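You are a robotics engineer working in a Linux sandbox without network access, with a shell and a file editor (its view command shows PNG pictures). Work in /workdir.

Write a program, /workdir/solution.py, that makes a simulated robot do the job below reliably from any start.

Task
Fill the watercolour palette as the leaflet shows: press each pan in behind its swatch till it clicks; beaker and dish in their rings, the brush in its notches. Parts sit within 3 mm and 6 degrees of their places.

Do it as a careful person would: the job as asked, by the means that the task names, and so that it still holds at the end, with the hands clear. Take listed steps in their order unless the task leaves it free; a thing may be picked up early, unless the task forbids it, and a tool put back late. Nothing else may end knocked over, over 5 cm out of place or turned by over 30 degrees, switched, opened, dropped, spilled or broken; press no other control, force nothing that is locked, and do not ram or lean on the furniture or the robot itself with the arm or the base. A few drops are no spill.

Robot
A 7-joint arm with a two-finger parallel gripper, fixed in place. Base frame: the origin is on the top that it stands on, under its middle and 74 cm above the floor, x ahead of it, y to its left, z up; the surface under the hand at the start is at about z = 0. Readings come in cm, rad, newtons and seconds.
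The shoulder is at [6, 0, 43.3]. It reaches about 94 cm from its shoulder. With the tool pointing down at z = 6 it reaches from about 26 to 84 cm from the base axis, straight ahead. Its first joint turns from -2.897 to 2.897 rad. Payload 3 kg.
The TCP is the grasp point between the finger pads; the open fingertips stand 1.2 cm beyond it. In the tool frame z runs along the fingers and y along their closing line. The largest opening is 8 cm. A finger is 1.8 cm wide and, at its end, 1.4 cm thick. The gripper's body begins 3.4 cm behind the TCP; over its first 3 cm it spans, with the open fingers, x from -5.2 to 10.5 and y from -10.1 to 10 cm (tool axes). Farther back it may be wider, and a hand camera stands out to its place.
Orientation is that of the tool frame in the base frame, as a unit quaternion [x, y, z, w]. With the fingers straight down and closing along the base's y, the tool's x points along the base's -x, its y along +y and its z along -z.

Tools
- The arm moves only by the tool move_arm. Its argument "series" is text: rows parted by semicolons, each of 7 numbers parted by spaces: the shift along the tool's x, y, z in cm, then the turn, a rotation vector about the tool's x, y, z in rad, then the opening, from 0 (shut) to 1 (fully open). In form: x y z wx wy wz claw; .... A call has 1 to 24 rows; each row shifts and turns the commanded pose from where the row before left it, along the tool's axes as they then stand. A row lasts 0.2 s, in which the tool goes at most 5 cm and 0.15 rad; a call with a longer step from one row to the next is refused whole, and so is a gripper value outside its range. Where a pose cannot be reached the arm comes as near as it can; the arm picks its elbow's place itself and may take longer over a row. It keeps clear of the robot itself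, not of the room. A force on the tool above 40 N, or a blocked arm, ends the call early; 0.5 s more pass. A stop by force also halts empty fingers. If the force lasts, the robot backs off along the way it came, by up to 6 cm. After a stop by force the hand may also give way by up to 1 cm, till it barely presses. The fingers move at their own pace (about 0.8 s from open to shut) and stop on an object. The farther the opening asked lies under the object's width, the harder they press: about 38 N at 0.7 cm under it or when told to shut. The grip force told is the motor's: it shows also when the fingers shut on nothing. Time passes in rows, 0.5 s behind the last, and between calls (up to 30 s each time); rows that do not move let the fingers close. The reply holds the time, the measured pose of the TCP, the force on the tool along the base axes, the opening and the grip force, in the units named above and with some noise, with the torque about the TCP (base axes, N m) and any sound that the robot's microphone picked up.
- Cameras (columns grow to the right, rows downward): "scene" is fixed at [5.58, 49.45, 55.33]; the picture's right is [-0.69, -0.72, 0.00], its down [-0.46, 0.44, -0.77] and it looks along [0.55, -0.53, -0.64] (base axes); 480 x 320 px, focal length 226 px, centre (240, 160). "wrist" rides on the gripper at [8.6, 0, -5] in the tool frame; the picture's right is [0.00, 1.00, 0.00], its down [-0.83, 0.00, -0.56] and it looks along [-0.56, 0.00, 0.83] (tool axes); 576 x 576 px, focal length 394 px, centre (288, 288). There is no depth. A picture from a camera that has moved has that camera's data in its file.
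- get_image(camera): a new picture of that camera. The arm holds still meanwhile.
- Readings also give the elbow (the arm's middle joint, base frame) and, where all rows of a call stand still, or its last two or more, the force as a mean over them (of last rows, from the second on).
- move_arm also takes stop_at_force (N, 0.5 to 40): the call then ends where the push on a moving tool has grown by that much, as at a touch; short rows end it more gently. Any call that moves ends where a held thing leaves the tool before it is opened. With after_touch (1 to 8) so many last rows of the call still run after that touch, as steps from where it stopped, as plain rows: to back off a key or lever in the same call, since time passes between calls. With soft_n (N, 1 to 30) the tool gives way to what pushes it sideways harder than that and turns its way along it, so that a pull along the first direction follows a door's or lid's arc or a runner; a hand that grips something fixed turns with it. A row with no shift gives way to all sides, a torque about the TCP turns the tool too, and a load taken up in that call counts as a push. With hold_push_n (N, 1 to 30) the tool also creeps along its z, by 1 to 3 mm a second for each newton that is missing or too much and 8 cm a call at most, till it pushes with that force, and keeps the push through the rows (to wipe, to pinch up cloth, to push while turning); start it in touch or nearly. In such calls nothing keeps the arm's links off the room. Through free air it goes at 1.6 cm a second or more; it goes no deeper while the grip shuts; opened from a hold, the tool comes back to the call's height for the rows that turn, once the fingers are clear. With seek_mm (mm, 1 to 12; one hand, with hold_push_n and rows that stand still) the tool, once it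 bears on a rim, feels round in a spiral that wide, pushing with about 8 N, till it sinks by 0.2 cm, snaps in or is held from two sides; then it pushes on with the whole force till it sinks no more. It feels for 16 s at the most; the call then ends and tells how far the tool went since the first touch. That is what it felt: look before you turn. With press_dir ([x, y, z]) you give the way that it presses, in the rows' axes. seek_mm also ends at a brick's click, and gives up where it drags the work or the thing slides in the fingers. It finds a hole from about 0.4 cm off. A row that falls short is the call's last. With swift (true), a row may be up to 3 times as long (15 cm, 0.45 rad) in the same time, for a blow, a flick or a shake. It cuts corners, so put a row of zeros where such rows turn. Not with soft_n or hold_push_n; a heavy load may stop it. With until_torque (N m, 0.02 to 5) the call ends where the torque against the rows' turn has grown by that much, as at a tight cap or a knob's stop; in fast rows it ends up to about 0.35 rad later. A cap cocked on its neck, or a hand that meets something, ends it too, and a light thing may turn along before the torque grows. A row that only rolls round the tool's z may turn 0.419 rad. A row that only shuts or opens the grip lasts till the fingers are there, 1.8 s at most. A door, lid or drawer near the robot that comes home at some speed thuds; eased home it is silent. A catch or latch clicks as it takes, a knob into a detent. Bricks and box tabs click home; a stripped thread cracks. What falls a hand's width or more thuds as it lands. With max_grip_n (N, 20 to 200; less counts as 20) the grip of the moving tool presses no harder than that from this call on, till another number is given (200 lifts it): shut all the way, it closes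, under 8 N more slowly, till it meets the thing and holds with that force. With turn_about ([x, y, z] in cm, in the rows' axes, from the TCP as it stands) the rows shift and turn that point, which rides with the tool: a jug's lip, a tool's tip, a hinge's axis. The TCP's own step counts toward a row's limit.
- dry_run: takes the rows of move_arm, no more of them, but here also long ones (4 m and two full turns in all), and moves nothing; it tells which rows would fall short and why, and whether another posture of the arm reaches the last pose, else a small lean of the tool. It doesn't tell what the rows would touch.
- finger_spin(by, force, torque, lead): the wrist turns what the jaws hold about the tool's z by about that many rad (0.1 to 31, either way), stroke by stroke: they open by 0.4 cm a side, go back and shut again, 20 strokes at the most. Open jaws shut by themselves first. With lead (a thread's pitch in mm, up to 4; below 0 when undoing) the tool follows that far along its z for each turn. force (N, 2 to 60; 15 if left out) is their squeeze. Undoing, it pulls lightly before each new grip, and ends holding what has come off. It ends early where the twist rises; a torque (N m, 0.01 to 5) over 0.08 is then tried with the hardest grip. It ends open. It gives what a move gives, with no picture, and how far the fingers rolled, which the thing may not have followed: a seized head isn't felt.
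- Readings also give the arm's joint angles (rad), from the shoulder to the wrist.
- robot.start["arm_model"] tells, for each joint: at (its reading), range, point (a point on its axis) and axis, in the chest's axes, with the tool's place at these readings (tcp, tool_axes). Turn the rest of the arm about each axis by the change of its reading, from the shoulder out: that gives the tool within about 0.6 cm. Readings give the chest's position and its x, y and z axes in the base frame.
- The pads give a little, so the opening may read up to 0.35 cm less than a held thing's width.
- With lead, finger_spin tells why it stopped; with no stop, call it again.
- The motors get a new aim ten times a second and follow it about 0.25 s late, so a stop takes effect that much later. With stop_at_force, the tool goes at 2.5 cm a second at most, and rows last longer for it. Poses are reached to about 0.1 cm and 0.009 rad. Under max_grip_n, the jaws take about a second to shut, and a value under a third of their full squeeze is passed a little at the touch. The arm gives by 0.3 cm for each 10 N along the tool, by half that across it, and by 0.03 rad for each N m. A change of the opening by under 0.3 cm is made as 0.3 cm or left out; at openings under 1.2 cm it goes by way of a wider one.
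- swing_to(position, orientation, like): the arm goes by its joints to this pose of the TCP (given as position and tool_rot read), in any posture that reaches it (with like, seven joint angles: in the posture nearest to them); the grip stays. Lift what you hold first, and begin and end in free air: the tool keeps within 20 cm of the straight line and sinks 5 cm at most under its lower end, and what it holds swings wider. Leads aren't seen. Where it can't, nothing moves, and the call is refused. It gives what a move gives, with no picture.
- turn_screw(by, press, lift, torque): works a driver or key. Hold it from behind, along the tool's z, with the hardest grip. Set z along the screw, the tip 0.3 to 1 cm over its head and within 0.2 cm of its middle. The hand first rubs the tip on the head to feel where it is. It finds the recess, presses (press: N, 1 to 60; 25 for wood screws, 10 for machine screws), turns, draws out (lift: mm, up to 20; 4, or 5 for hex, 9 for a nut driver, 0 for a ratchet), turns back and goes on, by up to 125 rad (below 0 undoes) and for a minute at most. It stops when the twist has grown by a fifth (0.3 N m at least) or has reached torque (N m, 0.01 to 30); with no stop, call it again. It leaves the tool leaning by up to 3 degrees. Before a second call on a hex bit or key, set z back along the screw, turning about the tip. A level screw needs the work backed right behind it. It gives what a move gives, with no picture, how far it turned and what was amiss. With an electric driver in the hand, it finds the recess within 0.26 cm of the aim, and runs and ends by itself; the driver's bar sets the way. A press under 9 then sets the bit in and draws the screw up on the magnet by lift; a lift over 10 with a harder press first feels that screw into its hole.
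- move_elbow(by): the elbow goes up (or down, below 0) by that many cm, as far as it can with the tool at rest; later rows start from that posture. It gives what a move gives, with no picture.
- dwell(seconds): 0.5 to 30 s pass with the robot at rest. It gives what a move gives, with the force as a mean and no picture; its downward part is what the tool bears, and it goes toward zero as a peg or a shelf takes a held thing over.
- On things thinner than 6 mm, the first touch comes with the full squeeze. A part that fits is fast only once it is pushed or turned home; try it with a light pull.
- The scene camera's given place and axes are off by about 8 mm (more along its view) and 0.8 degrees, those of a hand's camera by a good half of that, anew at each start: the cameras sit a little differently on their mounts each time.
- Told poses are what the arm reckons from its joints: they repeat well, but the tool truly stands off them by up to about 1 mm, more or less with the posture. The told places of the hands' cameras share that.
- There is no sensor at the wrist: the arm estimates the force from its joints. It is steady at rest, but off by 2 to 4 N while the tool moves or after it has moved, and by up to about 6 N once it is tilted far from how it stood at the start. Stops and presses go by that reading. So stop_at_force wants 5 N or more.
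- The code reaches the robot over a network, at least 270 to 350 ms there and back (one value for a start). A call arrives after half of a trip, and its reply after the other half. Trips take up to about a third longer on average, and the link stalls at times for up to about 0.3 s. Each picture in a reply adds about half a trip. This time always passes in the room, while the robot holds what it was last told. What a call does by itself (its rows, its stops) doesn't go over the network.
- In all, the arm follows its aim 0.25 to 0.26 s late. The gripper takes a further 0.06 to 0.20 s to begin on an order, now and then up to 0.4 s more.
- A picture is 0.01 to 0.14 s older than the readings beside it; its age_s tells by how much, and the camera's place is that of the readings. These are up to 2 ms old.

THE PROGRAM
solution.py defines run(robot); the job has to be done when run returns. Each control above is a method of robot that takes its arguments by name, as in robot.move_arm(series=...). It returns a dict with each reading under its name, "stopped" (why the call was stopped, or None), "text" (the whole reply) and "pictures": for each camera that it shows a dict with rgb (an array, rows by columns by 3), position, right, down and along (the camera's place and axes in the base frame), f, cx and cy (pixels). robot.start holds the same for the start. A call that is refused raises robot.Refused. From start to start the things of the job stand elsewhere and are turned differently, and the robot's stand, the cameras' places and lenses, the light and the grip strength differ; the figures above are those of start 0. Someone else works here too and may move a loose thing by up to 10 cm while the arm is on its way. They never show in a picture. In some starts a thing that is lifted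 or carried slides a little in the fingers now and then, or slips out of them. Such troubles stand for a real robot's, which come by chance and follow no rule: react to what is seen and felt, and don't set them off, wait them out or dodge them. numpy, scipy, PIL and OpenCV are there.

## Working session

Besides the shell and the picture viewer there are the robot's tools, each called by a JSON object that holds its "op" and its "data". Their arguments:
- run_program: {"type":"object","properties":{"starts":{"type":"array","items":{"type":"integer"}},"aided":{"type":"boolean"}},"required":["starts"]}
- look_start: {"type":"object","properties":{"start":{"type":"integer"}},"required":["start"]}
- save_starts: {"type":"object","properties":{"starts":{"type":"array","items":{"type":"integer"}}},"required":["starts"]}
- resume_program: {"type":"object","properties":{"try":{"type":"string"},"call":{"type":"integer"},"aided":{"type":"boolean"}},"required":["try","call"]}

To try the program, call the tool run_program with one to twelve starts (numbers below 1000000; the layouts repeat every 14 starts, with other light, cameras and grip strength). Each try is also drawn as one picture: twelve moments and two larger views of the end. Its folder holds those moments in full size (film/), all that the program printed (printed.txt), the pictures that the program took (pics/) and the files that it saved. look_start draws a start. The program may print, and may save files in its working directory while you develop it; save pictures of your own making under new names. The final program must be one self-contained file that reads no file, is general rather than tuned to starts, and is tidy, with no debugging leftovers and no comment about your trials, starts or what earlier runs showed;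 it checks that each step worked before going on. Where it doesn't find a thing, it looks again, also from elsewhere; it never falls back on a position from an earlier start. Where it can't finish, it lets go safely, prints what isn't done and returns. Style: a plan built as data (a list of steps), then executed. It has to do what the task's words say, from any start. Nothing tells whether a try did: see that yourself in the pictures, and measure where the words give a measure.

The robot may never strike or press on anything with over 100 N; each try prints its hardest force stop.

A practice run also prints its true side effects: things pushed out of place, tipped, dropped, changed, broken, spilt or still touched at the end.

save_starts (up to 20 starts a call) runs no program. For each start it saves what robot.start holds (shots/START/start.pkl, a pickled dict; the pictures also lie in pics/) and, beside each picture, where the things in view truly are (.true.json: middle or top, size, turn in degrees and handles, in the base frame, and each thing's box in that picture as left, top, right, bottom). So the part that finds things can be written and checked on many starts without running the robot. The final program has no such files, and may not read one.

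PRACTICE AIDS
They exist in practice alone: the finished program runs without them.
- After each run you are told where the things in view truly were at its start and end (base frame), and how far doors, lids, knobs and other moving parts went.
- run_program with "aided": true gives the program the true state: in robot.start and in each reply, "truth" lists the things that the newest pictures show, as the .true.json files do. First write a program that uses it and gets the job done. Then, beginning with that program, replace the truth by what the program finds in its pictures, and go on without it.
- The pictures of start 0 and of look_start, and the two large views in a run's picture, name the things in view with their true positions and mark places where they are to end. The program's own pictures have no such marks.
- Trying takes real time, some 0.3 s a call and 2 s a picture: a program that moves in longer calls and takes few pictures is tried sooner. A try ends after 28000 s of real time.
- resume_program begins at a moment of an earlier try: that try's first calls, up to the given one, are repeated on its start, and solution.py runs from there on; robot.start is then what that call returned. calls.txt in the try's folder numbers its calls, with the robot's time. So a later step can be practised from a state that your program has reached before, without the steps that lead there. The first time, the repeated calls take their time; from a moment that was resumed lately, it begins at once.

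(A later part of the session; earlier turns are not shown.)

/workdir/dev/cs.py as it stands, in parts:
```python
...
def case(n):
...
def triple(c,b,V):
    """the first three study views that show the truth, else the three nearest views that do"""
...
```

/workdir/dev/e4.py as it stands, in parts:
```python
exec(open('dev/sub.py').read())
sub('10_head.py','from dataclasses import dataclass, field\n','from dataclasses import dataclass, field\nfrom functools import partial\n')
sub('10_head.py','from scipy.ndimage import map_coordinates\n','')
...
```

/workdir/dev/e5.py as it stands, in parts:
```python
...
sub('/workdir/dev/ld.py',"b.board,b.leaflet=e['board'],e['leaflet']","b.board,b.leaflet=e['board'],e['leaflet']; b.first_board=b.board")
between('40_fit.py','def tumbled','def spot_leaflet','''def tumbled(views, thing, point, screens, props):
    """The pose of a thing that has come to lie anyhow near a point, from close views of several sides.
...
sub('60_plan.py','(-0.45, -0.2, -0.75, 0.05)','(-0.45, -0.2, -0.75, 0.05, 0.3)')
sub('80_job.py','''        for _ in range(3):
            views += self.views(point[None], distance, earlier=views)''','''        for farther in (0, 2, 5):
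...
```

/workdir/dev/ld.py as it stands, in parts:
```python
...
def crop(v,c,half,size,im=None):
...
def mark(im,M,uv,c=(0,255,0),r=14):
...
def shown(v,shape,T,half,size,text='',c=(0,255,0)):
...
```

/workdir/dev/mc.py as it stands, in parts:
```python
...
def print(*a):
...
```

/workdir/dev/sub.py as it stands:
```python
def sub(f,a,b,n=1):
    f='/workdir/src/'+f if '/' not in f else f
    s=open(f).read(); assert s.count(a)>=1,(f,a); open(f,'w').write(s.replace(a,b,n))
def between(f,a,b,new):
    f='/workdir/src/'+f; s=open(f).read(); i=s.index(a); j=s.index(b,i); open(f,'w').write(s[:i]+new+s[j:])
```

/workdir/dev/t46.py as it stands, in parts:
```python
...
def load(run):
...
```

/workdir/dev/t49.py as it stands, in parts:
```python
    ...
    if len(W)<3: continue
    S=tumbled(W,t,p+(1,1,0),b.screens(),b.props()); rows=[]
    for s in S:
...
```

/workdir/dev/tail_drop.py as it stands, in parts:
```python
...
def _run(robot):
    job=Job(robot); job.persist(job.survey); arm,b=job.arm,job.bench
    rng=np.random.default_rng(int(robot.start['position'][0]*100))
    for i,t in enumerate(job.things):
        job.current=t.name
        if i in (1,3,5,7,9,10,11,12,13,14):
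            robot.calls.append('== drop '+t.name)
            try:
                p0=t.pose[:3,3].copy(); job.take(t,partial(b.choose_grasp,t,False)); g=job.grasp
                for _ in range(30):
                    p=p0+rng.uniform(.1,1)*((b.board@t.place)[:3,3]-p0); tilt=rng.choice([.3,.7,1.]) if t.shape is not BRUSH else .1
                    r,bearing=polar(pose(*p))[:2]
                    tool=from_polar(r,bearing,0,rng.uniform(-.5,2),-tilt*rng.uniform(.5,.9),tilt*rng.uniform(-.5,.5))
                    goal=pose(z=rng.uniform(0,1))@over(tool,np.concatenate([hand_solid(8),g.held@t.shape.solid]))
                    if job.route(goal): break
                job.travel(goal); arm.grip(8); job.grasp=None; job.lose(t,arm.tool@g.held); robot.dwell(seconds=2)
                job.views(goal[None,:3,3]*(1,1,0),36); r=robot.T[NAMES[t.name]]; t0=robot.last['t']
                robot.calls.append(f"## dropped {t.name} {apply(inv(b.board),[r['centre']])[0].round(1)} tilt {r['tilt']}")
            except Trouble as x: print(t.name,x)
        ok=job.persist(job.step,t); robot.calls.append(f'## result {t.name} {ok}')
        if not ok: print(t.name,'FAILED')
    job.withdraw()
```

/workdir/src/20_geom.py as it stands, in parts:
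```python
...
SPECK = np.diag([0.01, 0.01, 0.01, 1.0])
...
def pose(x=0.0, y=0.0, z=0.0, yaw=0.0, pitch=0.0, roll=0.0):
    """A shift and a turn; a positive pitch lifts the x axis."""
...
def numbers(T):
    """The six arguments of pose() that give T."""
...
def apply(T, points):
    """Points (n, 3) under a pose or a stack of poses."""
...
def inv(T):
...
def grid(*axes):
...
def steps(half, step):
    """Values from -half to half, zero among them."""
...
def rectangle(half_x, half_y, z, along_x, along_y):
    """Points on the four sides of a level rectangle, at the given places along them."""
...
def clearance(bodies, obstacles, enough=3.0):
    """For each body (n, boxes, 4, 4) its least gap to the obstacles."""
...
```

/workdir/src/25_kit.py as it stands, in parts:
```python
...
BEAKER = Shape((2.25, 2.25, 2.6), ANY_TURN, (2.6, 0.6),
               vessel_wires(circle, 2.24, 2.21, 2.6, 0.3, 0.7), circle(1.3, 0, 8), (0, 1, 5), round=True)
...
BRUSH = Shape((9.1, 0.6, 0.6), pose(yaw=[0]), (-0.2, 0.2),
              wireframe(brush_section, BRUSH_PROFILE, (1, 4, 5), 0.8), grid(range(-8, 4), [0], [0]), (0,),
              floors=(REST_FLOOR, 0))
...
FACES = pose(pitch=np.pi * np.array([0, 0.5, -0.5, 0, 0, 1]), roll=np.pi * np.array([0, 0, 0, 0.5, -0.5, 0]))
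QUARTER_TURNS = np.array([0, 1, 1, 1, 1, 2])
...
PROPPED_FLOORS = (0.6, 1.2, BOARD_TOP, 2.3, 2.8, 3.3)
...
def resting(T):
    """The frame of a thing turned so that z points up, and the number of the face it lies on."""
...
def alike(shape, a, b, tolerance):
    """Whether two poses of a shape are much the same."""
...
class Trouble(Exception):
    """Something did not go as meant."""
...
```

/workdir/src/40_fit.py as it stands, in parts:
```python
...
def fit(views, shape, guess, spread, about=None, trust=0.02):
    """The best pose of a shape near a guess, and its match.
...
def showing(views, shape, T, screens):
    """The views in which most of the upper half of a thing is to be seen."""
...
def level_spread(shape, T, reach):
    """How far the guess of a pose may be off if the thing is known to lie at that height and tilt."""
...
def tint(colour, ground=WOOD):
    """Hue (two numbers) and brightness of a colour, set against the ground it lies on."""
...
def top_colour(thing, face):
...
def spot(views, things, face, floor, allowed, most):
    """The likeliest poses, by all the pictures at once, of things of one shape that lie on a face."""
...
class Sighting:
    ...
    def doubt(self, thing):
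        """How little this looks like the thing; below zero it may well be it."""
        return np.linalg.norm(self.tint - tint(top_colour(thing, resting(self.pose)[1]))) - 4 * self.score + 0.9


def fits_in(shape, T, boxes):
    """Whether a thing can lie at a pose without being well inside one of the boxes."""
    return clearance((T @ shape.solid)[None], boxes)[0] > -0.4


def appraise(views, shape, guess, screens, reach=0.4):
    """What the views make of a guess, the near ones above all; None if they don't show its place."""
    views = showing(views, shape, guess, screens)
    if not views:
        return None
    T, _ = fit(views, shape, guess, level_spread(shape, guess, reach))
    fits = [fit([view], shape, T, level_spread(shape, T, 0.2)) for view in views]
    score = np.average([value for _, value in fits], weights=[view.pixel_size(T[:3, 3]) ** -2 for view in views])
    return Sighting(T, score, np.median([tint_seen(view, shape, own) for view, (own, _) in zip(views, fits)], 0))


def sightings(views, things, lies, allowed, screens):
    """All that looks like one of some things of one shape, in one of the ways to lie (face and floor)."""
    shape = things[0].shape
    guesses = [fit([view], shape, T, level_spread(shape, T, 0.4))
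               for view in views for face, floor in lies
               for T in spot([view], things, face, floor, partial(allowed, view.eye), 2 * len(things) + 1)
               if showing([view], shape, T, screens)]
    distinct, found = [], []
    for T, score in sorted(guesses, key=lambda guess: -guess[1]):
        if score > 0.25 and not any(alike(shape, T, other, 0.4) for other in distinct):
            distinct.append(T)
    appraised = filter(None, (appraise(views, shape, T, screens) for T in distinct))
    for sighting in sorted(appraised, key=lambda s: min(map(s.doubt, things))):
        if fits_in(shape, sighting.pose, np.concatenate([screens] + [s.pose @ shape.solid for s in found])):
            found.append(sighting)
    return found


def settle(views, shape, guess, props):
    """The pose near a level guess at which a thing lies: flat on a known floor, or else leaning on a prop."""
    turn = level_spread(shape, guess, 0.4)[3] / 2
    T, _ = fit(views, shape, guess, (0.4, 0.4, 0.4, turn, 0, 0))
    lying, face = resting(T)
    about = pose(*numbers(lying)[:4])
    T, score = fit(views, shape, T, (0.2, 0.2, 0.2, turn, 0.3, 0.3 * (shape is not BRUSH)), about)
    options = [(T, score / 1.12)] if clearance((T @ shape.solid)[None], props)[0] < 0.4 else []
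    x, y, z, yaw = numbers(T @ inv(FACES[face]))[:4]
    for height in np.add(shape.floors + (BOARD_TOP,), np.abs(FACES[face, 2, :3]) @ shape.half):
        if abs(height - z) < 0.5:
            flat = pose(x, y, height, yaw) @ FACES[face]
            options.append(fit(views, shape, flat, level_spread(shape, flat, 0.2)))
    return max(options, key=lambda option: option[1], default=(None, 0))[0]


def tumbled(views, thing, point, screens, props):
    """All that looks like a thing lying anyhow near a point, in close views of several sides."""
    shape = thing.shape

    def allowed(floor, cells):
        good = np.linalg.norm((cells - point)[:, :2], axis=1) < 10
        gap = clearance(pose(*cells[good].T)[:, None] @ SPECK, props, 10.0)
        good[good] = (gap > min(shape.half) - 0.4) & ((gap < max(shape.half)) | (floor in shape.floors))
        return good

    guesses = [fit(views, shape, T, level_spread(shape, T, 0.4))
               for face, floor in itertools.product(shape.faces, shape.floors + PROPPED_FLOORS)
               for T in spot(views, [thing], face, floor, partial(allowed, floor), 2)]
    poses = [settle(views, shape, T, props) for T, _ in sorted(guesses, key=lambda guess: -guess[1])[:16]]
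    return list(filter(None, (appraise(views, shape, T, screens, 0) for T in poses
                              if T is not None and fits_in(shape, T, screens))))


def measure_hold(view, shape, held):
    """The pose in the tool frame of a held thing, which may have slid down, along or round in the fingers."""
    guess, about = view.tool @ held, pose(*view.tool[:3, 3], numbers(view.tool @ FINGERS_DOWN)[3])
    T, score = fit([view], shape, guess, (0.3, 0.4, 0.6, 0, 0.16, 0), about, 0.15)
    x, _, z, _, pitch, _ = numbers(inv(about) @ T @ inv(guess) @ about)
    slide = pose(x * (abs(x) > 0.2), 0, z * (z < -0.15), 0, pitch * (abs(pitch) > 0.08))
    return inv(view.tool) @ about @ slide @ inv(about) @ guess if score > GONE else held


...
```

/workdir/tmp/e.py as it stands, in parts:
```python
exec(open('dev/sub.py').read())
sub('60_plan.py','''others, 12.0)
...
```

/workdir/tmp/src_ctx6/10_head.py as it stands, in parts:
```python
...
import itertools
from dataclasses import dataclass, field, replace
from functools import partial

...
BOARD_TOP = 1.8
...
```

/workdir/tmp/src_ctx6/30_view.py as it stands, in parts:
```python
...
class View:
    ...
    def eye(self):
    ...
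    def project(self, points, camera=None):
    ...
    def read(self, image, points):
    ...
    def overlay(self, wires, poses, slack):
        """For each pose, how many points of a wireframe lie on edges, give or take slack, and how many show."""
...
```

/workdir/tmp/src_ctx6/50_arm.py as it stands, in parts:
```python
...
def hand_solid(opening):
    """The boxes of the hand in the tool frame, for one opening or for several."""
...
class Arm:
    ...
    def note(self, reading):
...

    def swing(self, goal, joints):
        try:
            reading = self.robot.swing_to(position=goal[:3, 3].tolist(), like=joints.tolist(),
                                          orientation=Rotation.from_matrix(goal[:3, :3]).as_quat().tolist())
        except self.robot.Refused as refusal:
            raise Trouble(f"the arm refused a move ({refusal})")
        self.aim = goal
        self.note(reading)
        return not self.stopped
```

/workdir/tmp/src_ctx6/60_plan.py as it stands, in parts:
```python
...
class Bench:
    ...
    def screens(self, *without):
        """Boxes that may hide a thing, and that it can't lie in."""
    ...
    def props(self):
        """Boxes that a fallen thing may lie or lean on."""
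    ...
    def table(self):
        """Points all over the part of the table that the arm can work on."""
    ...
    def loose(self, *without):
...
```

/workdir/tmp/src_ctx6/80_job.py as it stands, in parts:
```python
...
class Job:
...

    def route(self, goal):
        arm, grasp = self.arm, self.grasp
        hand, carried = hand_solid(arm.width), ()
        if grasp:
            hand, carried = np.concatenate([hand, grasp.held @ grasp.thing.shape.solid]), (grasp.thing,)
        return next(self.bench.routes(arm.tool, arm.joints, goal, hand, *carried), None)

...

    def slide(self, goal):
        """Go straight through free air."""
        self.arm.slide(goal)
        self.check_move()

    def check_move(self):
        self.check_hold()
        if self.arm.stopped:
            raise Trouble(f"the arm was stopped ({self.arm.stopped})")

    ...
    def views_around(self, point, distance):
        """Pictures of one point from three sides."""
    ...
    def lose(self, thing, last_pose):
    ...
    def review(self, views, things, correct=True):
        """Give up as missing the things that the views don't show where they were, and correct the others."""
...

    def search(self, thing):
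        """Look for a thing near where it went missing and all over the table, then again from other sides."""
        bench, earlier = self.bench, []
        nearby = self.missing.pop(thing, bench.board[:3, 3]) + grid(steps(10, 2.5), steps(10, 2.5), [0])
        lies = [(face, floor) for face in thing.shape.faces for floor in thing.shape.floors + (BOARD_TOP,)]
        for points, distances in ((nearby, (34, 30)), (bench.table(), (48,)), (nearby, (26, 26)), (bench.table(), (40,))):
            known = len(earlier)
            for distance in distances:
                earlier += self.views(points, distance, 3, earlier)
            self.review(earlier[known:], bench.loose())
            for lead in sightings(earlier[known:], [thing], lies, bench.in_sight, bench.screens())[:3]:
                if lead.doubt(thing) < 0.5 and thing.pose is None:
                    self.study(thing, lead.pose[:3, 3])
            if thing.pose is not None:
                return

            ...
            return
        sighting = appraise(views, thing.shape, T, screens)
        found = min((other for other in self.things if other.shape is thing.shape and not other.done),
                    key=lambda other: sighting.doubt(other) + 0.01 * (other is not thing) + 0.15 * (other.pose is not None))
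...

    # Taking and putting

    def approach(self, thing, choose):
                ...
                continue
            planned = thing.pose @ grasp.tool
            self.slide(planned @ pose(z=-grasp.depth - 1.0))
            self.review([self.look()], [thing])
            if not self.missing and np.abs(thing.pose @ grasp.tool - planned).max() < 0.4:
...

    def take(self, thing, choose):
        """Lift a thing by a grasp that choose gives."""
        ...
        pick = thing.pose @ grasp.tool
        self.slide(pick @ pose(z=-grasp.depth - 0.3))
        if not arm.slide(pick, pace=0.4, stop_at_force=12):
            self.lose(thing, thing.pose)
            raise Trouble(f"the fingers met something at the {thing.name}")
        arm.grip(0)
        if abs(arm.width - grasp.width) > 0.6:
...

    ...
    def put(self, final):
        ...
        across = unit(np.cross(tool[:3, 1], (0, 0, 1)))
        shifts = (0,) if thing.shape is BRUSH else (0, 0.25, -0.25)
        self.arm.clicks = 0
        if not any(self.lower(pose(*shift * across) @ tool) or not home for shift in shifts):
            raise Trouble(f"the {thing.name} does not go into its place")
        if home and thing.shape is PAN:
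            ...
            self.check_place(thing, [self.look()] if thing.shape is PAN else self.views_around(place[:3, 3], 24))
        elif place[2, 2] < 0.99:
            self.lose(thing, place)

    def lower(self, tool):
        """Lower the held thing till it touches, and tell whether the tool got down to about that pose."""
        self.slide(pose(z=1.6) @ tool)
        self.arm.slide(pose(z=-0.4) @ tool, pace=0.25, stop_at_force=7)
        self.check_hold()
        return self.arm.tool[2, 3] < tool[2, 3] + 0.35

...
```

View /workdir/tmp/a.png

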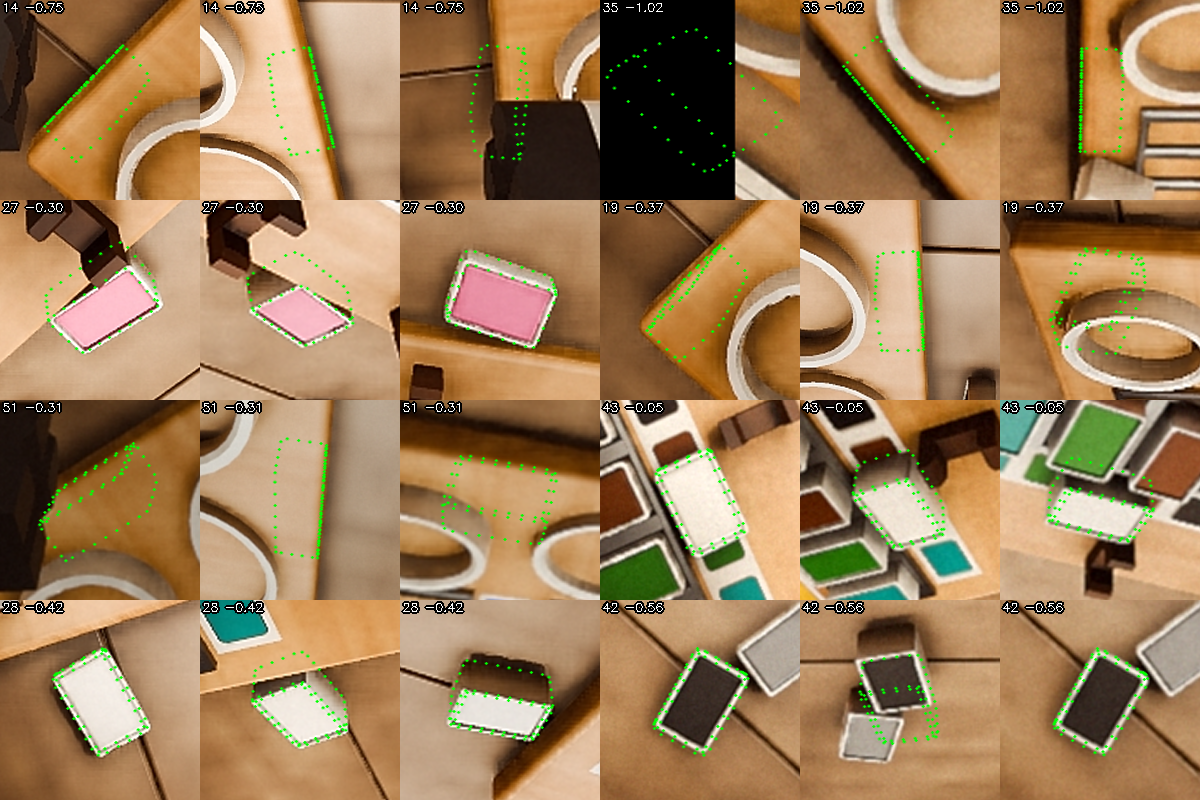

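```bash
cd /workdir && cat > dev/t52.py <<'EOF'
exec(open('/workdir/dev/cs.py').read())
R={**pickle.load(open('tmp/r49_0.pkl','rb')),**pickle.load(open('tmp/r49_1.pkl','rb'))}
def weakest(views,shape,T):
    out=[]
    for side in np.vstack([np.eye(3),-np.eye(3)]):
        m=shape.wires[0]@side>0
        on,sh=sum(v.overlay([c[m] for c in shape.wires],T[None],0.04) for v in views).sum((1,2)); out.append(on/(sh+4))
    return min(out)
G=[];B=[]
for n in sorted(R):
    r=R[n]; c,b,t,V=case(n); W=triple(c,b,V); good=[x for x in r['rows'] if x['err']<.35 and (abs(x['tilt']-r['tilt'])<10 or t.shape is BRUSH)]
    if good: x=min(good,key=lambda x:x['doubt']); G.append('%d:%.2f/%.2f'%(n,x['doubt'],weakest(W,t.shape,x['T'])))
    seen=[]
    for x in sorted(r['rows'],key=lambda x:x['doubt']):
        if x['err']>3 and x['doubt']<.15 and not any(abs(x['err']-e)<.5 for e in seen): seen.append(x['err']); B.append('%d:%.2f/%.2f'%(n,x['doubt'],weakest(W,t.shape,x['T'])))
print(' '.join(G)); print(); print(' '.join(B))
c,b,t,V=case(29); W=triple(c,b,V); p=np.array(c['truth']['centre'])
for floor in (0,.6,1.2):
  for T in spot(W,[t],1,floor,lambda c:np.linalg.norm((c-p)[:,:2],axis=1)<10,2):
    T,s=fit(W,BEAKER,T,level_spread(BEAKER,T,.4)); U=settle(W,BEAKER,T,b.props()); print(floor,T[:3,3]-p,s,U is not None and (U[:3,3]-p,fits_in(BEAKER,U,b.screens()),len(showing(W,BEAKER,U,b.screens()))))
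EOF
OMP_NUM_THREADS=1 python dev/t52.py
```

```text
0:-0.71/0.45 1:-0.97/0.24 2:-0.93/0.34 3:-0.80/0.26 4:-1.17/0.43 5:-0.87/0.32 6:-0.92/0.33 7:-0.77/0.29 8:-1.07/0.31 10:-1.03/0.32 11:-0.70/0.42 12:-0.74/0.38 13:-0.96/0.34 14:-0.88/0.42 15:-0.59/0.37 16:-0.43/0.28 17:-0.72/0.34 19:-0.77/0.39 21:-0.49/0.32 27:-0.33/0.36 28:-0.42/0.29 30:-1.15/0.42 31:-1.01/0.27 32:-0.76/0.35 33:-0.69/0.34 34:-0.76/0.26 35:-0.79/0.31 36:-0.84/0.34 37:-0.74/0.37 38:-1.09/0.39 39:-0.81/0.32 40:-0.84/0.36 41:-1.08/0.46 42:-1.07/0.45 43:-0.05/0.13 44:-0.47/0.55 45:-0.59/0.55 46:-1.29/0.46 47:-1.07/0.28 48:-1.13/0.29 49:-1.32/0.23 50:-1.32/0.44 51:-0.85/0.34 52:-1.24/0.49

1:0.01/0.13 8:0.09/0.05 10:-0.24/0.14 11:-0.01/0.17 14:-0.75/0.06 14:-0.42/0.08 14:-0.37/0.05 16:-0.07/0.11 17:-0.53/0.29 17:-0.02/0.07 19:-0.37/0.07 19:-0.13/0.11 21:0.12/0.07 21:0.15/0.05 27:-0.30/0.22 27:0.00/0.06 28:0.09/0.19 30:-0.09/0.25 31:0.06/0.10 32:-0.11/0.18 35:-1.02/0.13 35:-0.94/0.08 35:-0.82/-0.01 35:0.07/0.01 39:-0.24/0.11 39:-0.19/0.07 42:-0.20/0.07 42:-0.15/-0.01 48:-0.32/0.17 48:-0.06/0.20 49:-0.38/0.05 51:-0.31/-0.00 51:-0.11/0.12 52:-0.22/0.04
0 [-0.036  0.152  0.05 ] 0.43039370618580947 (array([-0.036,  0.152,  0.05 ]), np.False_, 3)
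0 [0.914 1.652 0.05 ] 0.2338061612005265 (array([0.906, 1.664, 0.05 ]), np.False_, 3)
0.6 [-0.136  0.092  0.65 ] 0.27868941530462593 (array([-0.036,  0.132,  0.05 ]), np.False_, 3)
0.6 [ 1.144 -1.118  0.65 ] 0.2041254764742693 False
1.2 [ 0.284 -0.438  1.25 ] 0.21431370749932688 (array([ 0.16 , -0.337,  1.39 ]), np.True_, 3)
1.2 [0.234 0.862 1.25 ] 0.24546695330897736 (array([0.283, 0.795, 1.25 ]), np.True_, 3)
```

```bash
cd /workdir && cat > dev/t53.py <<'EOF'
exec(open('/workdir/dev/cs.py').read())
c,b,t,V=case(29); W=triple(c,b,V); p=np.array(c['truth']['centre'])
T=spot(W,[t],1,0,lambda c:np.linalg.norm((c-p)[:,:2],axis=1)<10,2)[0]; U=settle(W,BEAKER,T,b.props())
print([(round(clearance((U@BEAKER.solid)[None],s[None])[0],2)) for s in b.screens()]); print(apply(inv(b.board),[U[:3,3]]),numbers(inv(b.board)@U@inv(FACES[1])))
print(apply(inv(b.board),[p]), c['all']['palette board'], numbers(b.board))
ims=[shown(v,BEAKER,U,6,300) for v in W]
for v,im in zip(W,ims): mark(im,crop(v,U[:3,3],6,300)[1],v.project(apply(b.board,rectangle(14.5,10,0,steps(14,.5),steps(10,.5)))),(255,0,0))
cv2.imwrite('tmp/a.png',np.hstack(ims)[...,::-1])
EOF
OMP_NUM_THREADS=1 python dev/t53.py
```

```text
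[np.float64(-0.43), np.float64(3.0), np.float64(3.0), np.float64(3.0), np.float64(3.0), np.float64(3.0), np.float64(3.0), np.float64(3.0), np.float64(3.0), np.float64(3.0), np.float64(3.0), np.float64(3.0), np.float64(3.0), np.float64(3.0), np.float64(3.0), np.float64(3.0), np.float64(3.0), np.float64(3.0), np.float64(3.0), np.float64(3.0), np.float64(3.0), np.float64(3.0), np.float64(3.0), np.float64(3.0), np.float64(2.45), np.float64(1.88), np.float64(1.68), np.float64(3.0), np.float64(3.0)]
[[13.327 12.567  0.435]] [13.327 12.567  0.435 -2.799  0.     0.   ]
[[13.41  12.699  0.385]] {'name': 'palette board', 'centre': [53.0, 11.3, 1.8], 'size': [29.0, 20.0, 3.6], 'yaw': -137.0, 'tilt': 0, 'foot_top_z': [0.0, 3.6]} [53.052 10.663  1.815 -2.353  0.     0.   ]
```

View /workdir/tmp/a.png

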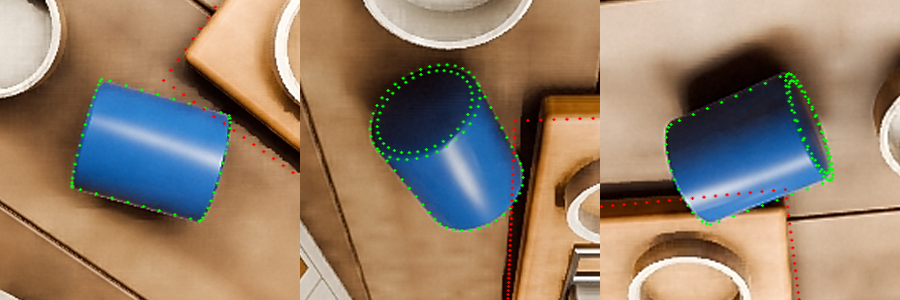

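```bash
cd /workdir && cat > tmp/edit.py <<'EOF'
exec(open('dev/sub.py').read())
sub('40_fit.py','boxes)[0] > -0.4','boxes)[0] > -0.6')
between('40_fit.py','def sightings(','def settle(','''def likeliest(found, things, screens):
    """Of sightings that exclude each other, keep those most like one of the things; upright ones count for more."""
    solid, kept = things[0].shape.solid, []
    for sighting in sorted(found, key=lambda s: min(map(s.doubt, things)) + 0.1 * QUARTER_TURNS[resting(s.pose)[1]]):
        taken = np.concatenate([screens] + [other.pose @ solid for other in kept])
        if clearance((sighting.pose @ solid)[None], taken)[0] > -0.6:
            kept.append(sighting)
    return kept


def sightings(views, things, lies, allowed, screens):
    """All that looks like one of some things of one shape, in one of the ways to lie (face and floor)."""
    shape = things[0].shape
    guesses = [fit([view], shape, T, level_spread(shape, T, 0.4))
               for view in views for face, floor in lies
               for T in spot([view], things, face, floor, partial(allowed, view.eye), 2 * len(things) + 1)
               if showing([view], shape, T, screens)]
    distinct = []
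    for T, score in sorted(guesses, key=lambda guess: -guess[1]):
        if score > 0.25 and not any(alike(shape, T, other, 0.4) for other in distinct):
            distinct.append(T)
    return likeliest(filter(None, (appraise(views, shape, T, screens) for T in distinct)), things, screens)


def weakest_side(views, shape, T):
    """The match of that half of a thing whose edges show worst."""
    halves = [[column[shape.wires[0] @ side > 0] for column in shape.wires] for side in (*np.eye(3), *-np.eye(3))]
    on_edges, shown = np.array([sum(view.overlay(half, T[None], 0.04) for view in views).sum((1, 2))
                                for half in halves]).T
    return np.min(on_edges / (shown + 4))


''')
between('40_fit.py','def fits_in(','def appraise(','')
between('40_fit.py','def tumbled(','def measure_hold','''def tumbled(views, thing, kin, point, screens, props):
    """All that looks like a thing, or one of its kin, lying anyhow near a point, in close views of several sides."""
    shape = thing.shape

    def allowed(floor, cells):
        good = np.linalg.norm((cells - point)[:, :2], axis=1) < 10
        gap = clearance(pose(*cells[good].T)[:, None] @ SPECK, props, 10.0)
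        good[good] = (gap > min(shape.half) - 0.6) & ((gap < max(shape.half)) | (floor in shape.floors))
        return good

    guesses = [fit(views, shape, T, level_spread(shape, T, 0.4))
               for face, floor in itertools.product(shape.faces, shape.floors + PROPPED_FLOORS)
               for T in spot(views, [thing], face, floor, partial(allowed, floor), 2)]
    poses = [settle(views, shape, T, props) for T, _ in sorted(guesses, key=lambda guess: -guess[1])[:16]]
    flips = pose(roll=[0] if shape is BRUSH else [0, np.pi])
    found = list(filter(None, (appraise(views, shape, T @ flip, screens, 0.2)
                               for T in poses if T is not None for flip in flips)))
    for sighting in found:
        sighting.score = min(sighting.score, 0.1 + 1.7 * weakest_side(views, shape, sighting.pose))
    return likeliest(found, kin, screens)


''')
between('80_job.py','    def search(self, thing):','    # Taking and putting','''    def leads(self, thing):
        """Points near which a thing may be: where it went missing, then wherever wider views show its like."""
        bench, earlier = self.bench, []
        last = self.missing.pop(thing, bench.board[:3, 3])
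        yield last
        nearby = last + grid(steps(12, 3), steps(12, 3), [0])
        lies = list(itertools.product(thing.shape.faces, thing.shape.floors + (BOARD_TOP,)))
        for points, distance in ((nearby, 34), (bench.table(), 48), (bench.table(), 40)):
            views = self.views(points, distance, 3, earlier)
            earlier += views
            self.review(views, bench.loose())
            for lead in sightings(views, [thing], lies, bench.in_sight, bench.screens())[:3]:
                if lead.doubt(thing) < 0.5:
                    yield lead.pose[:3, 3]

    def search(self, thing):
        """Look closely at each lead till a missing thing is surely seen; failing that, go by its best sighting."""
        bench, best, least = self.bench, None, 0.0
        kin = [other for other in self.things if other.shape is thing.shape and not other.done]
        for point in self.leads(thing):
            views = self.views_around(point, 23 + max(thing.shape.half))
            self.review(views, bench.loose())
            sure = {}
            for sighting in tumbled(views, thing, kin, point, bench.screens(), bench.props()) if views else ():
                owner = min(kin, key=lambda t: sighting.doubt(t) + 0.01 * (t is not thing) + 0.15 * (t.pose is not None))
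                if sighting.doubt(owner) < -0.4:
                    sure.setdefault(owner, sighting.pose)
                elif owner is thing and sighting.doubt(thing) < least:
                    best, least = sighting.pose, sighting.doubt(thing)
            for owner, T in sure.items():
                bench.note(owner, T)
                self.missing.pop(owner, None)
            if thing in sure:
                return
        if best is not None:
            bench.note(thing, best)

''')
between('80_job.py','    def route(self, goal):','    def check_move','''    def route(self, goal, passed_over=0):
        arm, grasp = self.arm, self.grasp
        hand, carried = hand_solid(arm.width), ()
        if grasp:
            hand, carried = np.concatenate([hand, grasp.held @ grasp.thing.shape.solid]), (grasp.thing,)
        routes = self.bench.routes(arm.tool, arm.joints, goal, hand, *carried)
        return next(itertools.islice(routes, passed_over, None), None)

    def travel(self, goal):
        """Go through free air to a pose of the tool, by another route if the arm refuses one."""
        for refusals in range(4):
            route = self.route(goal, refusals)
            if route is None:
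                break
            with suppress(self.robot.Refused):
                for tool, joints in route:
                    self.arm.swing(tool, joints)
                    self.check_move()
                return
        raise Trouble("there is no free route")

    def slide(self, goal, **options):
        """Go straight through free air."""
        self.arm.slide(goal, **options)
        self.check_move()

''')
sub('10_head.py','from dataclasses import dataclass, field, replace\n','from contextlib import suppress\nfrom dataclasses import dataclass, field\n')
s=open('src/50_arm.py').read(); i=s.index('    def swing(')
open('src/50_arm.py','w').write(s[:i]+'''    def swing(self, goal, joints):
        reading = self.robot.swing_to(position=goal[:3, 3].tolist(), like=joints.tolist(),
                                      orientation=Rotation.from_matrix(goal[:3, :3]).as_quat().tolist())
        self.aim = goal
        self.note(reading)
''')
sub('80_job.py','            self.slide(planned @ pose(z=-grasp.depth - 1.0))\n','            self.feel_toward(thing, planned @ pose(z=-grasp.depth - 1.0))\n')
sub('80_job.py','''        self.slide(pick @ pose(z=-grasp.depth - 0.3))
        if not arm.slide(pick, pace=0.4, stop_at_force=12):
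            self.lose(thing, thing.pose)
            raise Trouble(f"the fingers met something at the {thing.name}")
''','''        self.feel_toward(thing, pick @ pose(z=-grasp.depth - 0.3))
        self.feel_toward(thing, pick)
''')
sub('80_job.py','''    def take(self, thing, choose):''','''    def feel_toward(self, thing, tool):
        """Move the open fingers toward a thing; if they meet something, it is not where it was taken to be."""
        if not self.arm.slide(tool, pace=0.4, stop_at_force=12):
            self.lose(thing, thing.pose)
            raise Trouble(f"the fingers met something at the {thing.name}")

    def take(self, thing, choose):''')
sub('80_job.py','''        if not any(self.lower(pose(*shift * across) @ tool) or not home for shift in shifts):
            raise''','''        down = any(self.lower(pose(*shift * across) @ tool) for shift in shifts)
        if home and not down:
            raise''')
sub('80_job.py','shifts = (0,) if thing.shape is BRUSH else (0, 0.25, -0.25)','shifts = (0, 0.25, -0.25) if home and thing.shape is not BRUSH else (0,)')
sub('80_job.py','        elif place[2, 2] < 0.99:\n','        elif place[2, 2] < 0.99 or not down:\n')
sub('80_job.py','''        self.slide(pose(z=1.6) @ tool)
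        self.arm.slide(pose(z=-0.4) @ tool, pace=0.25, stop_at_force=7)
''','''        if self.arm.slide(pose(z=1.6) @ tool, pace=0.5, stop_at_force=12):
            self.arm.slide(pose(z=-0.4) @ tool, pace=0.25, stop_at_force=7)
''')
sub('80_job.py','''    def slide(self, goal, **options):
        """Go straight through free air."""
        self.arm.slide(goal, **options)''','''    def slide(self, goal):
        """Go straight through free air."""
        self.arm.slide(goal)''')
EOF
python tmp/edit.py && dev/build.sh log && sed -i 's/S=tumbled(W,t,p+(1,1,0)/S=tumbled(W,t,[o for o in b.things if o.shape is shape and not o.done],p+(1,1,0)/' dev/t49.py && export OMP_NUM_THREADS=1; (python dev/t49.py 0 > tmp/o1 2>&1 &  python dev/t49.py 1 > tmp/o2 2>&1; wait); cat tmp/o1 tmp/o2; python dev/t50.py | sed 's/ ev[- ][0-9.]*//g; s/  */ /g' | paste - -
```

```text
1751 solution.py
 0 beaker 91 L1 12s d-0.71 s0.61 e 0.2 t 90 f1 | d 0.90 s0.21 e 6.3 t 92 f1	 1 dish 26 L1 28s d-0.97 s0.50 e 0.1 t 25 f0 | d 0.01 s0.29 e 7.8 t 90 f1
 2 purple 90 L1 10s d-0.93 s0.48 e 0.1 t 90 f1 | - 	 3 blue p 23 L1 24s d-0.80 s0.46 e 0.1 t 22 f0 | d 0.02 s0.34 e 7.3 t172 f5
 4 teal p 0 L1 6s d-1.17 s0.53 e 0.1 t 0 f0 | - 	 5 green 180 L1 25s d-0.87 s0.47 e 0.1 t180 f5 | d 0.18 s0.28 e 7.6 t 90 f1
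 6 brown 180 L1 8s d-0.92 s0.48 e 0.1 t180 f5 | - 	 7 black 16 L1 29s d-0.77 s0.44 e 0.1 t 17 f0 | d-0.02 s0.35 e 3.3 t 97 f1
 8 grey p 90 L1 17s d-1.07 s0.51 e 0.1 t 90 f3 | d 0.54 s0.19 e11.2 t104 f1	10 brush 4 L1 13s d-1.03 s0.60 e 0.1 t 0 f0 | - 
11 red pa 0 L1 21s d-0.70 s0.46 e 0.0 t 0 f0 | d-0.01 s0.32 e 4.6 t 99 f1	12 pink p 13 L1 25s d-0.74 s0.45 e 0.1 t 11 f0 | d 0.22 s0.25 e 7.6 t 94 f1
13 pink p 0 L1 16s d-0.96 s0.49 e 0.1 t 0 f0 | d 0.46 s0.21 e 2.3 t 90 f4	14 yellow 0 L1 18s d-0.88 s0.49 e 0.0 t 0 f0 | d 0.10 s0.30 e 6.5 t 72 f1
15 orange 11 L1 21s d-0.59 s0.45 e 0.1 t 11 f0 | d 0.22 s0.27 e10.4 t 90 f3	16 pink p 90 L1 24s d-0.43 s0.38 e 0.1 t 90 f3 | d 0.15 s0.29 e 8.3 t 98 f3
17 blue p 13 L2 25s d-0.72 s0.47 e 0.1 t 14 f0 | d-0.53 s0.40 e 8.4 t 91 f3	19 green 90 L3 19s d-0.77 s0.44 e 0.1 t 90 f1 | d 0.00 s0.30 e 8.1 t 85 f1
21 black 180 L4 21s - | d 0.26 s0.36 e 0.1 t 0 f0	27 grey p 3 L4 31s d-0.31 s0.44 e 0.1 t 2 f0 | d-0.38 s0.50 e 5.6 t 2 f0
28 white 0 L4 20s d-0.42 s0.36 e 0.0 t 0 f0 | d 0.31 s0.22 e 6.1 t 19 f0	29 beaker 90 L4 27s d-0.38 s0.55 e 0.1 t 90 f1 | d 0.75 s0.33 e11.9 t 92 f1
30 dish 38 L4 22s d-1.13 s0.54 e 0.1 t 37 f0 | d-0.19 s0.31 e 7.9 t 91 f1	31 brush 34 L4 28s d-0.77 s0.56 e 0.1 t 18 f0 | - 
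32 orange 90 L1 20s d-0.76 s0.44 e 0.1 t 90 f3 | d-0.11 s0.34 e 4.4 t175 f5	33 orange 90 L1 7s d-0.69 s0.47 e 0.1 t 90 f3 | - 
34 orange 0 L1 7s d-0.77 s0.46 e 0.0 t 0 f0 | - 	35 pink p 95 L1 24s d-0.76 s0.43 e 0.1 t 90 f1 | d-0.01 s0.33 e 8.7 t 90 f1
36 pink p 90 L1 8s d-0.84 s0.46 e 0.1 t 90 f1 | - 	37 pink p 0 L1 7s d-0.75 s0.46 e 0.0 t 0 f0 | - 
38 blue p 0 L1 20s d-1.10 s0.52 e 0.1 t 0 f0 | d 0.23 s0.27 e10.1 t 85 f3	39 green 90 L1 19s d-0.81 s0.44 e 0.1 t 90 f1 | d 0.07 s0.28 e 8.0 t 86 f1
40 green 90 L1 8s d-0.84 s0.46 e 0.1 t 90 f1 | d 0.67 s0.17 e 1.6 t 90 f4	41 green 0 L1 7s d-1.08 s0.51 e 0.0 t 0 f0 | - 
42 black 0 L1 20s d-1.07 s0.52 e 0.0 t 0 f0 | d-0.56 s0.39 e 1.3 t 1 f0	43 white 0 L1 23s d-0.05 s0.29 e 0.1 t 0 f0 | d 0.14 s0.31 e 1.3 t177 f5
44 beaker 90 L2 20s d-0.50 s0.59 e 0.1 t 90 f1 | d 1.21 s0.23 e11.7 t 88 f1	45 beaker 90 L2 11s d-0.59 s0.60 e 0.1 t 90 f1 | d 1.23 s0.22 e 4.6 t 90 f1
46 beaker 0 L2 10s d-1.29 s0.63 e 0.0 t 0 f0 | - 	47 dish 0 L2 22s d-1.07 s0.55 e 0.1 t 0 f0 | d 0.19 s0.22 e12.4 t 80 f1
48 dish 0 L2 22s d-1.13 s0.56 e 0.0 t 0 f0 | d-0.32 s0.37 e10.7 t 87 f1	49 brush 127 L2 38s d-0.99 s0.52 e 0.2 t 0 f0 | d-0.12 s0.29 e 1.5 t 5 f0
50 beaker 0 L1 8s d-1.32 s0.65 e 0.1 t 0 f0 | - 	51 yellow 0 L1 17s d-0.85 s0.48 e 0.0 t 0 f0 | d 0.02 s0.31 e 9.2 t 95 f3
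52 orange 0 L1 11s d-1.24 s0.59 e 0.1 t 0 f0 | d 0.55 s0.19 e 8.5 t 69 f1	
```

```bash
cd /workdir && cat > tmp/edit.py <<'EOF'
exec(open('dev/sub.py').read())
sub('40_fit.py','''        """How little this looks like the thing; below zero it may well be it."""
        return np.linalg.norm(self.tint - tint(top_colour(thing, resting(self.pose)[1]))) - 4 * self.score + 0.9
''','''        """How unlikely this is the thing, by its looks and by what is known; below zero it may well be it."""
        off_colour = np.linalg.norm(self.tint - tint(top_colour(thing, resting(self.pose)[1])))
        return off_colour - 4 * self.score + (0.9 if thing.pose is None else 1.2)
''')
sub('80_job.py','''min(kin, key=lambda t: sighting.doubt(t) + 0.01 * (t is not thing) + 0.15 * (t.pose is not None))''','min([thing] + kin, key=sighting.doubt)')
sub('dev/tail_drop.py','rng.uniform(.1,1)*','rng.uniform(.55,1.05)*'); sub('dev/tail_drop.py','rng.choice([.3,.7,1.])','rng.choice([.1,.3,.7])')
sub('dev/tail_drop.py','if i in (1,3,5,7,9,10,11,12,13,14):','if i in (1,4,6,9,11,12,13,14):')
sub('dev/tail_drop.py',"if not ok: print(t.name,'FAILED')","if not ok: print(t.name,'FAILED'); break")
EOF
python tmp/edit.py && dev/build.sh log drop
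```

```text
1777 solution.py
```

{"op": "run_program", "data": {"starts": [31,36], "aided": true}}

```text
start 31: the program ran to its end; ended at 1373 s after 676 calls; force stops 0; side effects: none; picture: runs/021_start31/film.png
truly, at the start (base frame, cm): water beaker middle [44.9, -5.0, 2.6], turned -90.0 degrees; porcelain dish middle [29.8, -20.2, 1.0], turned -20.0 degrees; mop brush middle [76.4, 30.0, 1.9], turned -129.0 degrees; yellow paint pan middle [40.6, -0.3, 0.7], turned -139.0 degrees; orange paint pan middle [75.5, 39.7, 0.7], turned -134.0 degrees; red paint pan middle [30.8, -5.4, 0.7], turned -104.0 degrees; pink paint pan middle [47.4, 34.3, 0.7], turned -56.0 degrees; purple paint pan middle [25.5, 12.4, 0.7], turned -119.0 degrees; blue paint pan middle [66.4, 34.4, 0.7], turned -116.0 degrees; teal paint pan middle [70.7, 36.1, 0.7], turned -138.0 degrees; green paint pan middle [35.1, 4.2, 0.7], turned -137.0 degrees; black paint pan middle [27.7, 3.0, 0.7], turned -123.0 degrees; grey paint pan middle [30.6, 7.1, 0.7], turned -164.0 degrees; leaflet middle [71.2, -4.8, 13.3], turned -127.0 degrees; palette board middle [53.0, 17.7, 1.8], turned -135.0 degrees
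truly, at the end (base frame, cm): water beaker middle [50.3, 6.8, 4.4], turned 130.0 degrees; porcelain dish middle [44.9, 12.0, 2.8], turned 128.0 degrees; mop brush middle [48.0, 23.5, 3.2], turned -135.0 degrees; yellow paint pan middle [65.0, 21.8, 2.5], turned -135.0 degrees; orange paint pan middle [62.9, 19.7, 2.5], turned -135.0 degrees; red paint pan middle [60.9, 17.7, 2.5], turned -135.0 degrees; pink paint pan middle [58.8, 15.6, 2.5], turned -135.0 degrees; purple paint pan middle [56.8, 13.6, 2.5], turned -135.0 degrees; blue paint pan middle [54.7, 11.5, 2.5], turned -135.0 degrees; teal paint pan middle [60.0, 26.7, 2.5], turned -135.0 degrees; green paint pan middle [58.0, 24.7, 2.5], turned -135.0 degrees; brown paint pan middle [55.9, 22.6, 2.5], turned -135.0 degrees; black paint pan middle [53.9, 20.6, 2.5], turned -135.0 degrees; grey paint pan middle [51.8, 18.5, 2.5], turned -135.0 degrees; white paint pan middle [49.8, 16.5, 2.5], turned 45.0 degrees; palette board middle [53.2, 17.7, 1.8], turned -135.0 degrees
real 1574 s, cpu 343 s

start 36: the program ran to its end; ended at 1678 s after 939 calls; force stops 0; side effects: none; picture: runs/021_start36/film.png
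truly, at the start (base frame, cm): water beaker middle [40.0, 2.9, 2.6], turned 178.0 degrees; mop brush middle [77.8, 43.8, 1.9], turned -135.0 degrees; orange paint pan middle [71.7, 50.2, 0.7], turned -101.0 degrees; pink paint pan middle [67.7, 39.5, 0.7], turned 60.0 degrees; blue paint pan middle [50.8, 49.3, 0.7], turned -98.0 degrees; teal paint pan middle [60.3, 45.6, 0.7], turned -104.0 degrees; green paint pan middle [35.2, 10.7, 0.7], turned -143.0 degrees; brown paint pan middle [59.9, 54.4, 0.7], turned -138.0 degrees; palette board middle [53.0, 24.8, 1.8], turned -135.0 degrees; leaflet middle [69.5, 6.7, 13.3], turned -127.0 degrees
truly, at the end (base frame, cm): mop brush middle [77.8, 43.8, 1.9], turned -135.0 degrees; yellow paint pan middle [64.9, 28.8, 2.5], turned 45.0 degrees; orange paint pan middle [62.8, 26.8, 2.5], turned -135.0 degrees; red paint pan middle [60.7, 24.7, 2.5], turned -135.0 degrees; pink paint pan middle [58.7, 22.7, 2.5], turned 45.0 degrees; purple paint pan middle [56.6, 20.6, 2.5], turned -135.0 degrees; blue paint pan middle [54.6, 18.6, 2.5], turned -135.0 degrees; teal paint pan middle [59.9, 33.8, 2.5], turned -135.0 degrees; green paint pan middle [57.9, 31.7, 2.5], turned -135.0 degrees; brown paint pan middle [55.8, 29.7, 2.5], turned -135.0 degrees; black paint pan middle [53.8, 27.6, 2.5], turned 45.0 degrees; grey paint pan middle [51.7, 25.6, 2.5], turned -135.0 degrees; white paint pan middle [49.6, 23.6, 2.5], turned 45.0 degrees; palette board middle [53.0, 24.8, 1.8], turned -135.0 degrees; leaflet middle [69.5, 6.7, 13.3], turned -127.0 degrees; spare brush rest middle [78.3, 44.3, 1.2], turned -135.0 degrees
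Trouble: the orange pan is not in the fingers.
Trouble: the white pan did not click in.
Trouble: the white pan did not click in.
Trouble: the white pan did not click in.
Trouble: the white pan does not go into its place.
Trouble: the white pan did not click in.
Trouble: the white pan did not click in.
Trouble: the white pan did not click in.
Trouble: the white pan did not click in.
Trouble: the white pan did not click in.
white pan FAILED
real 1932 s, cpu 245 s
```

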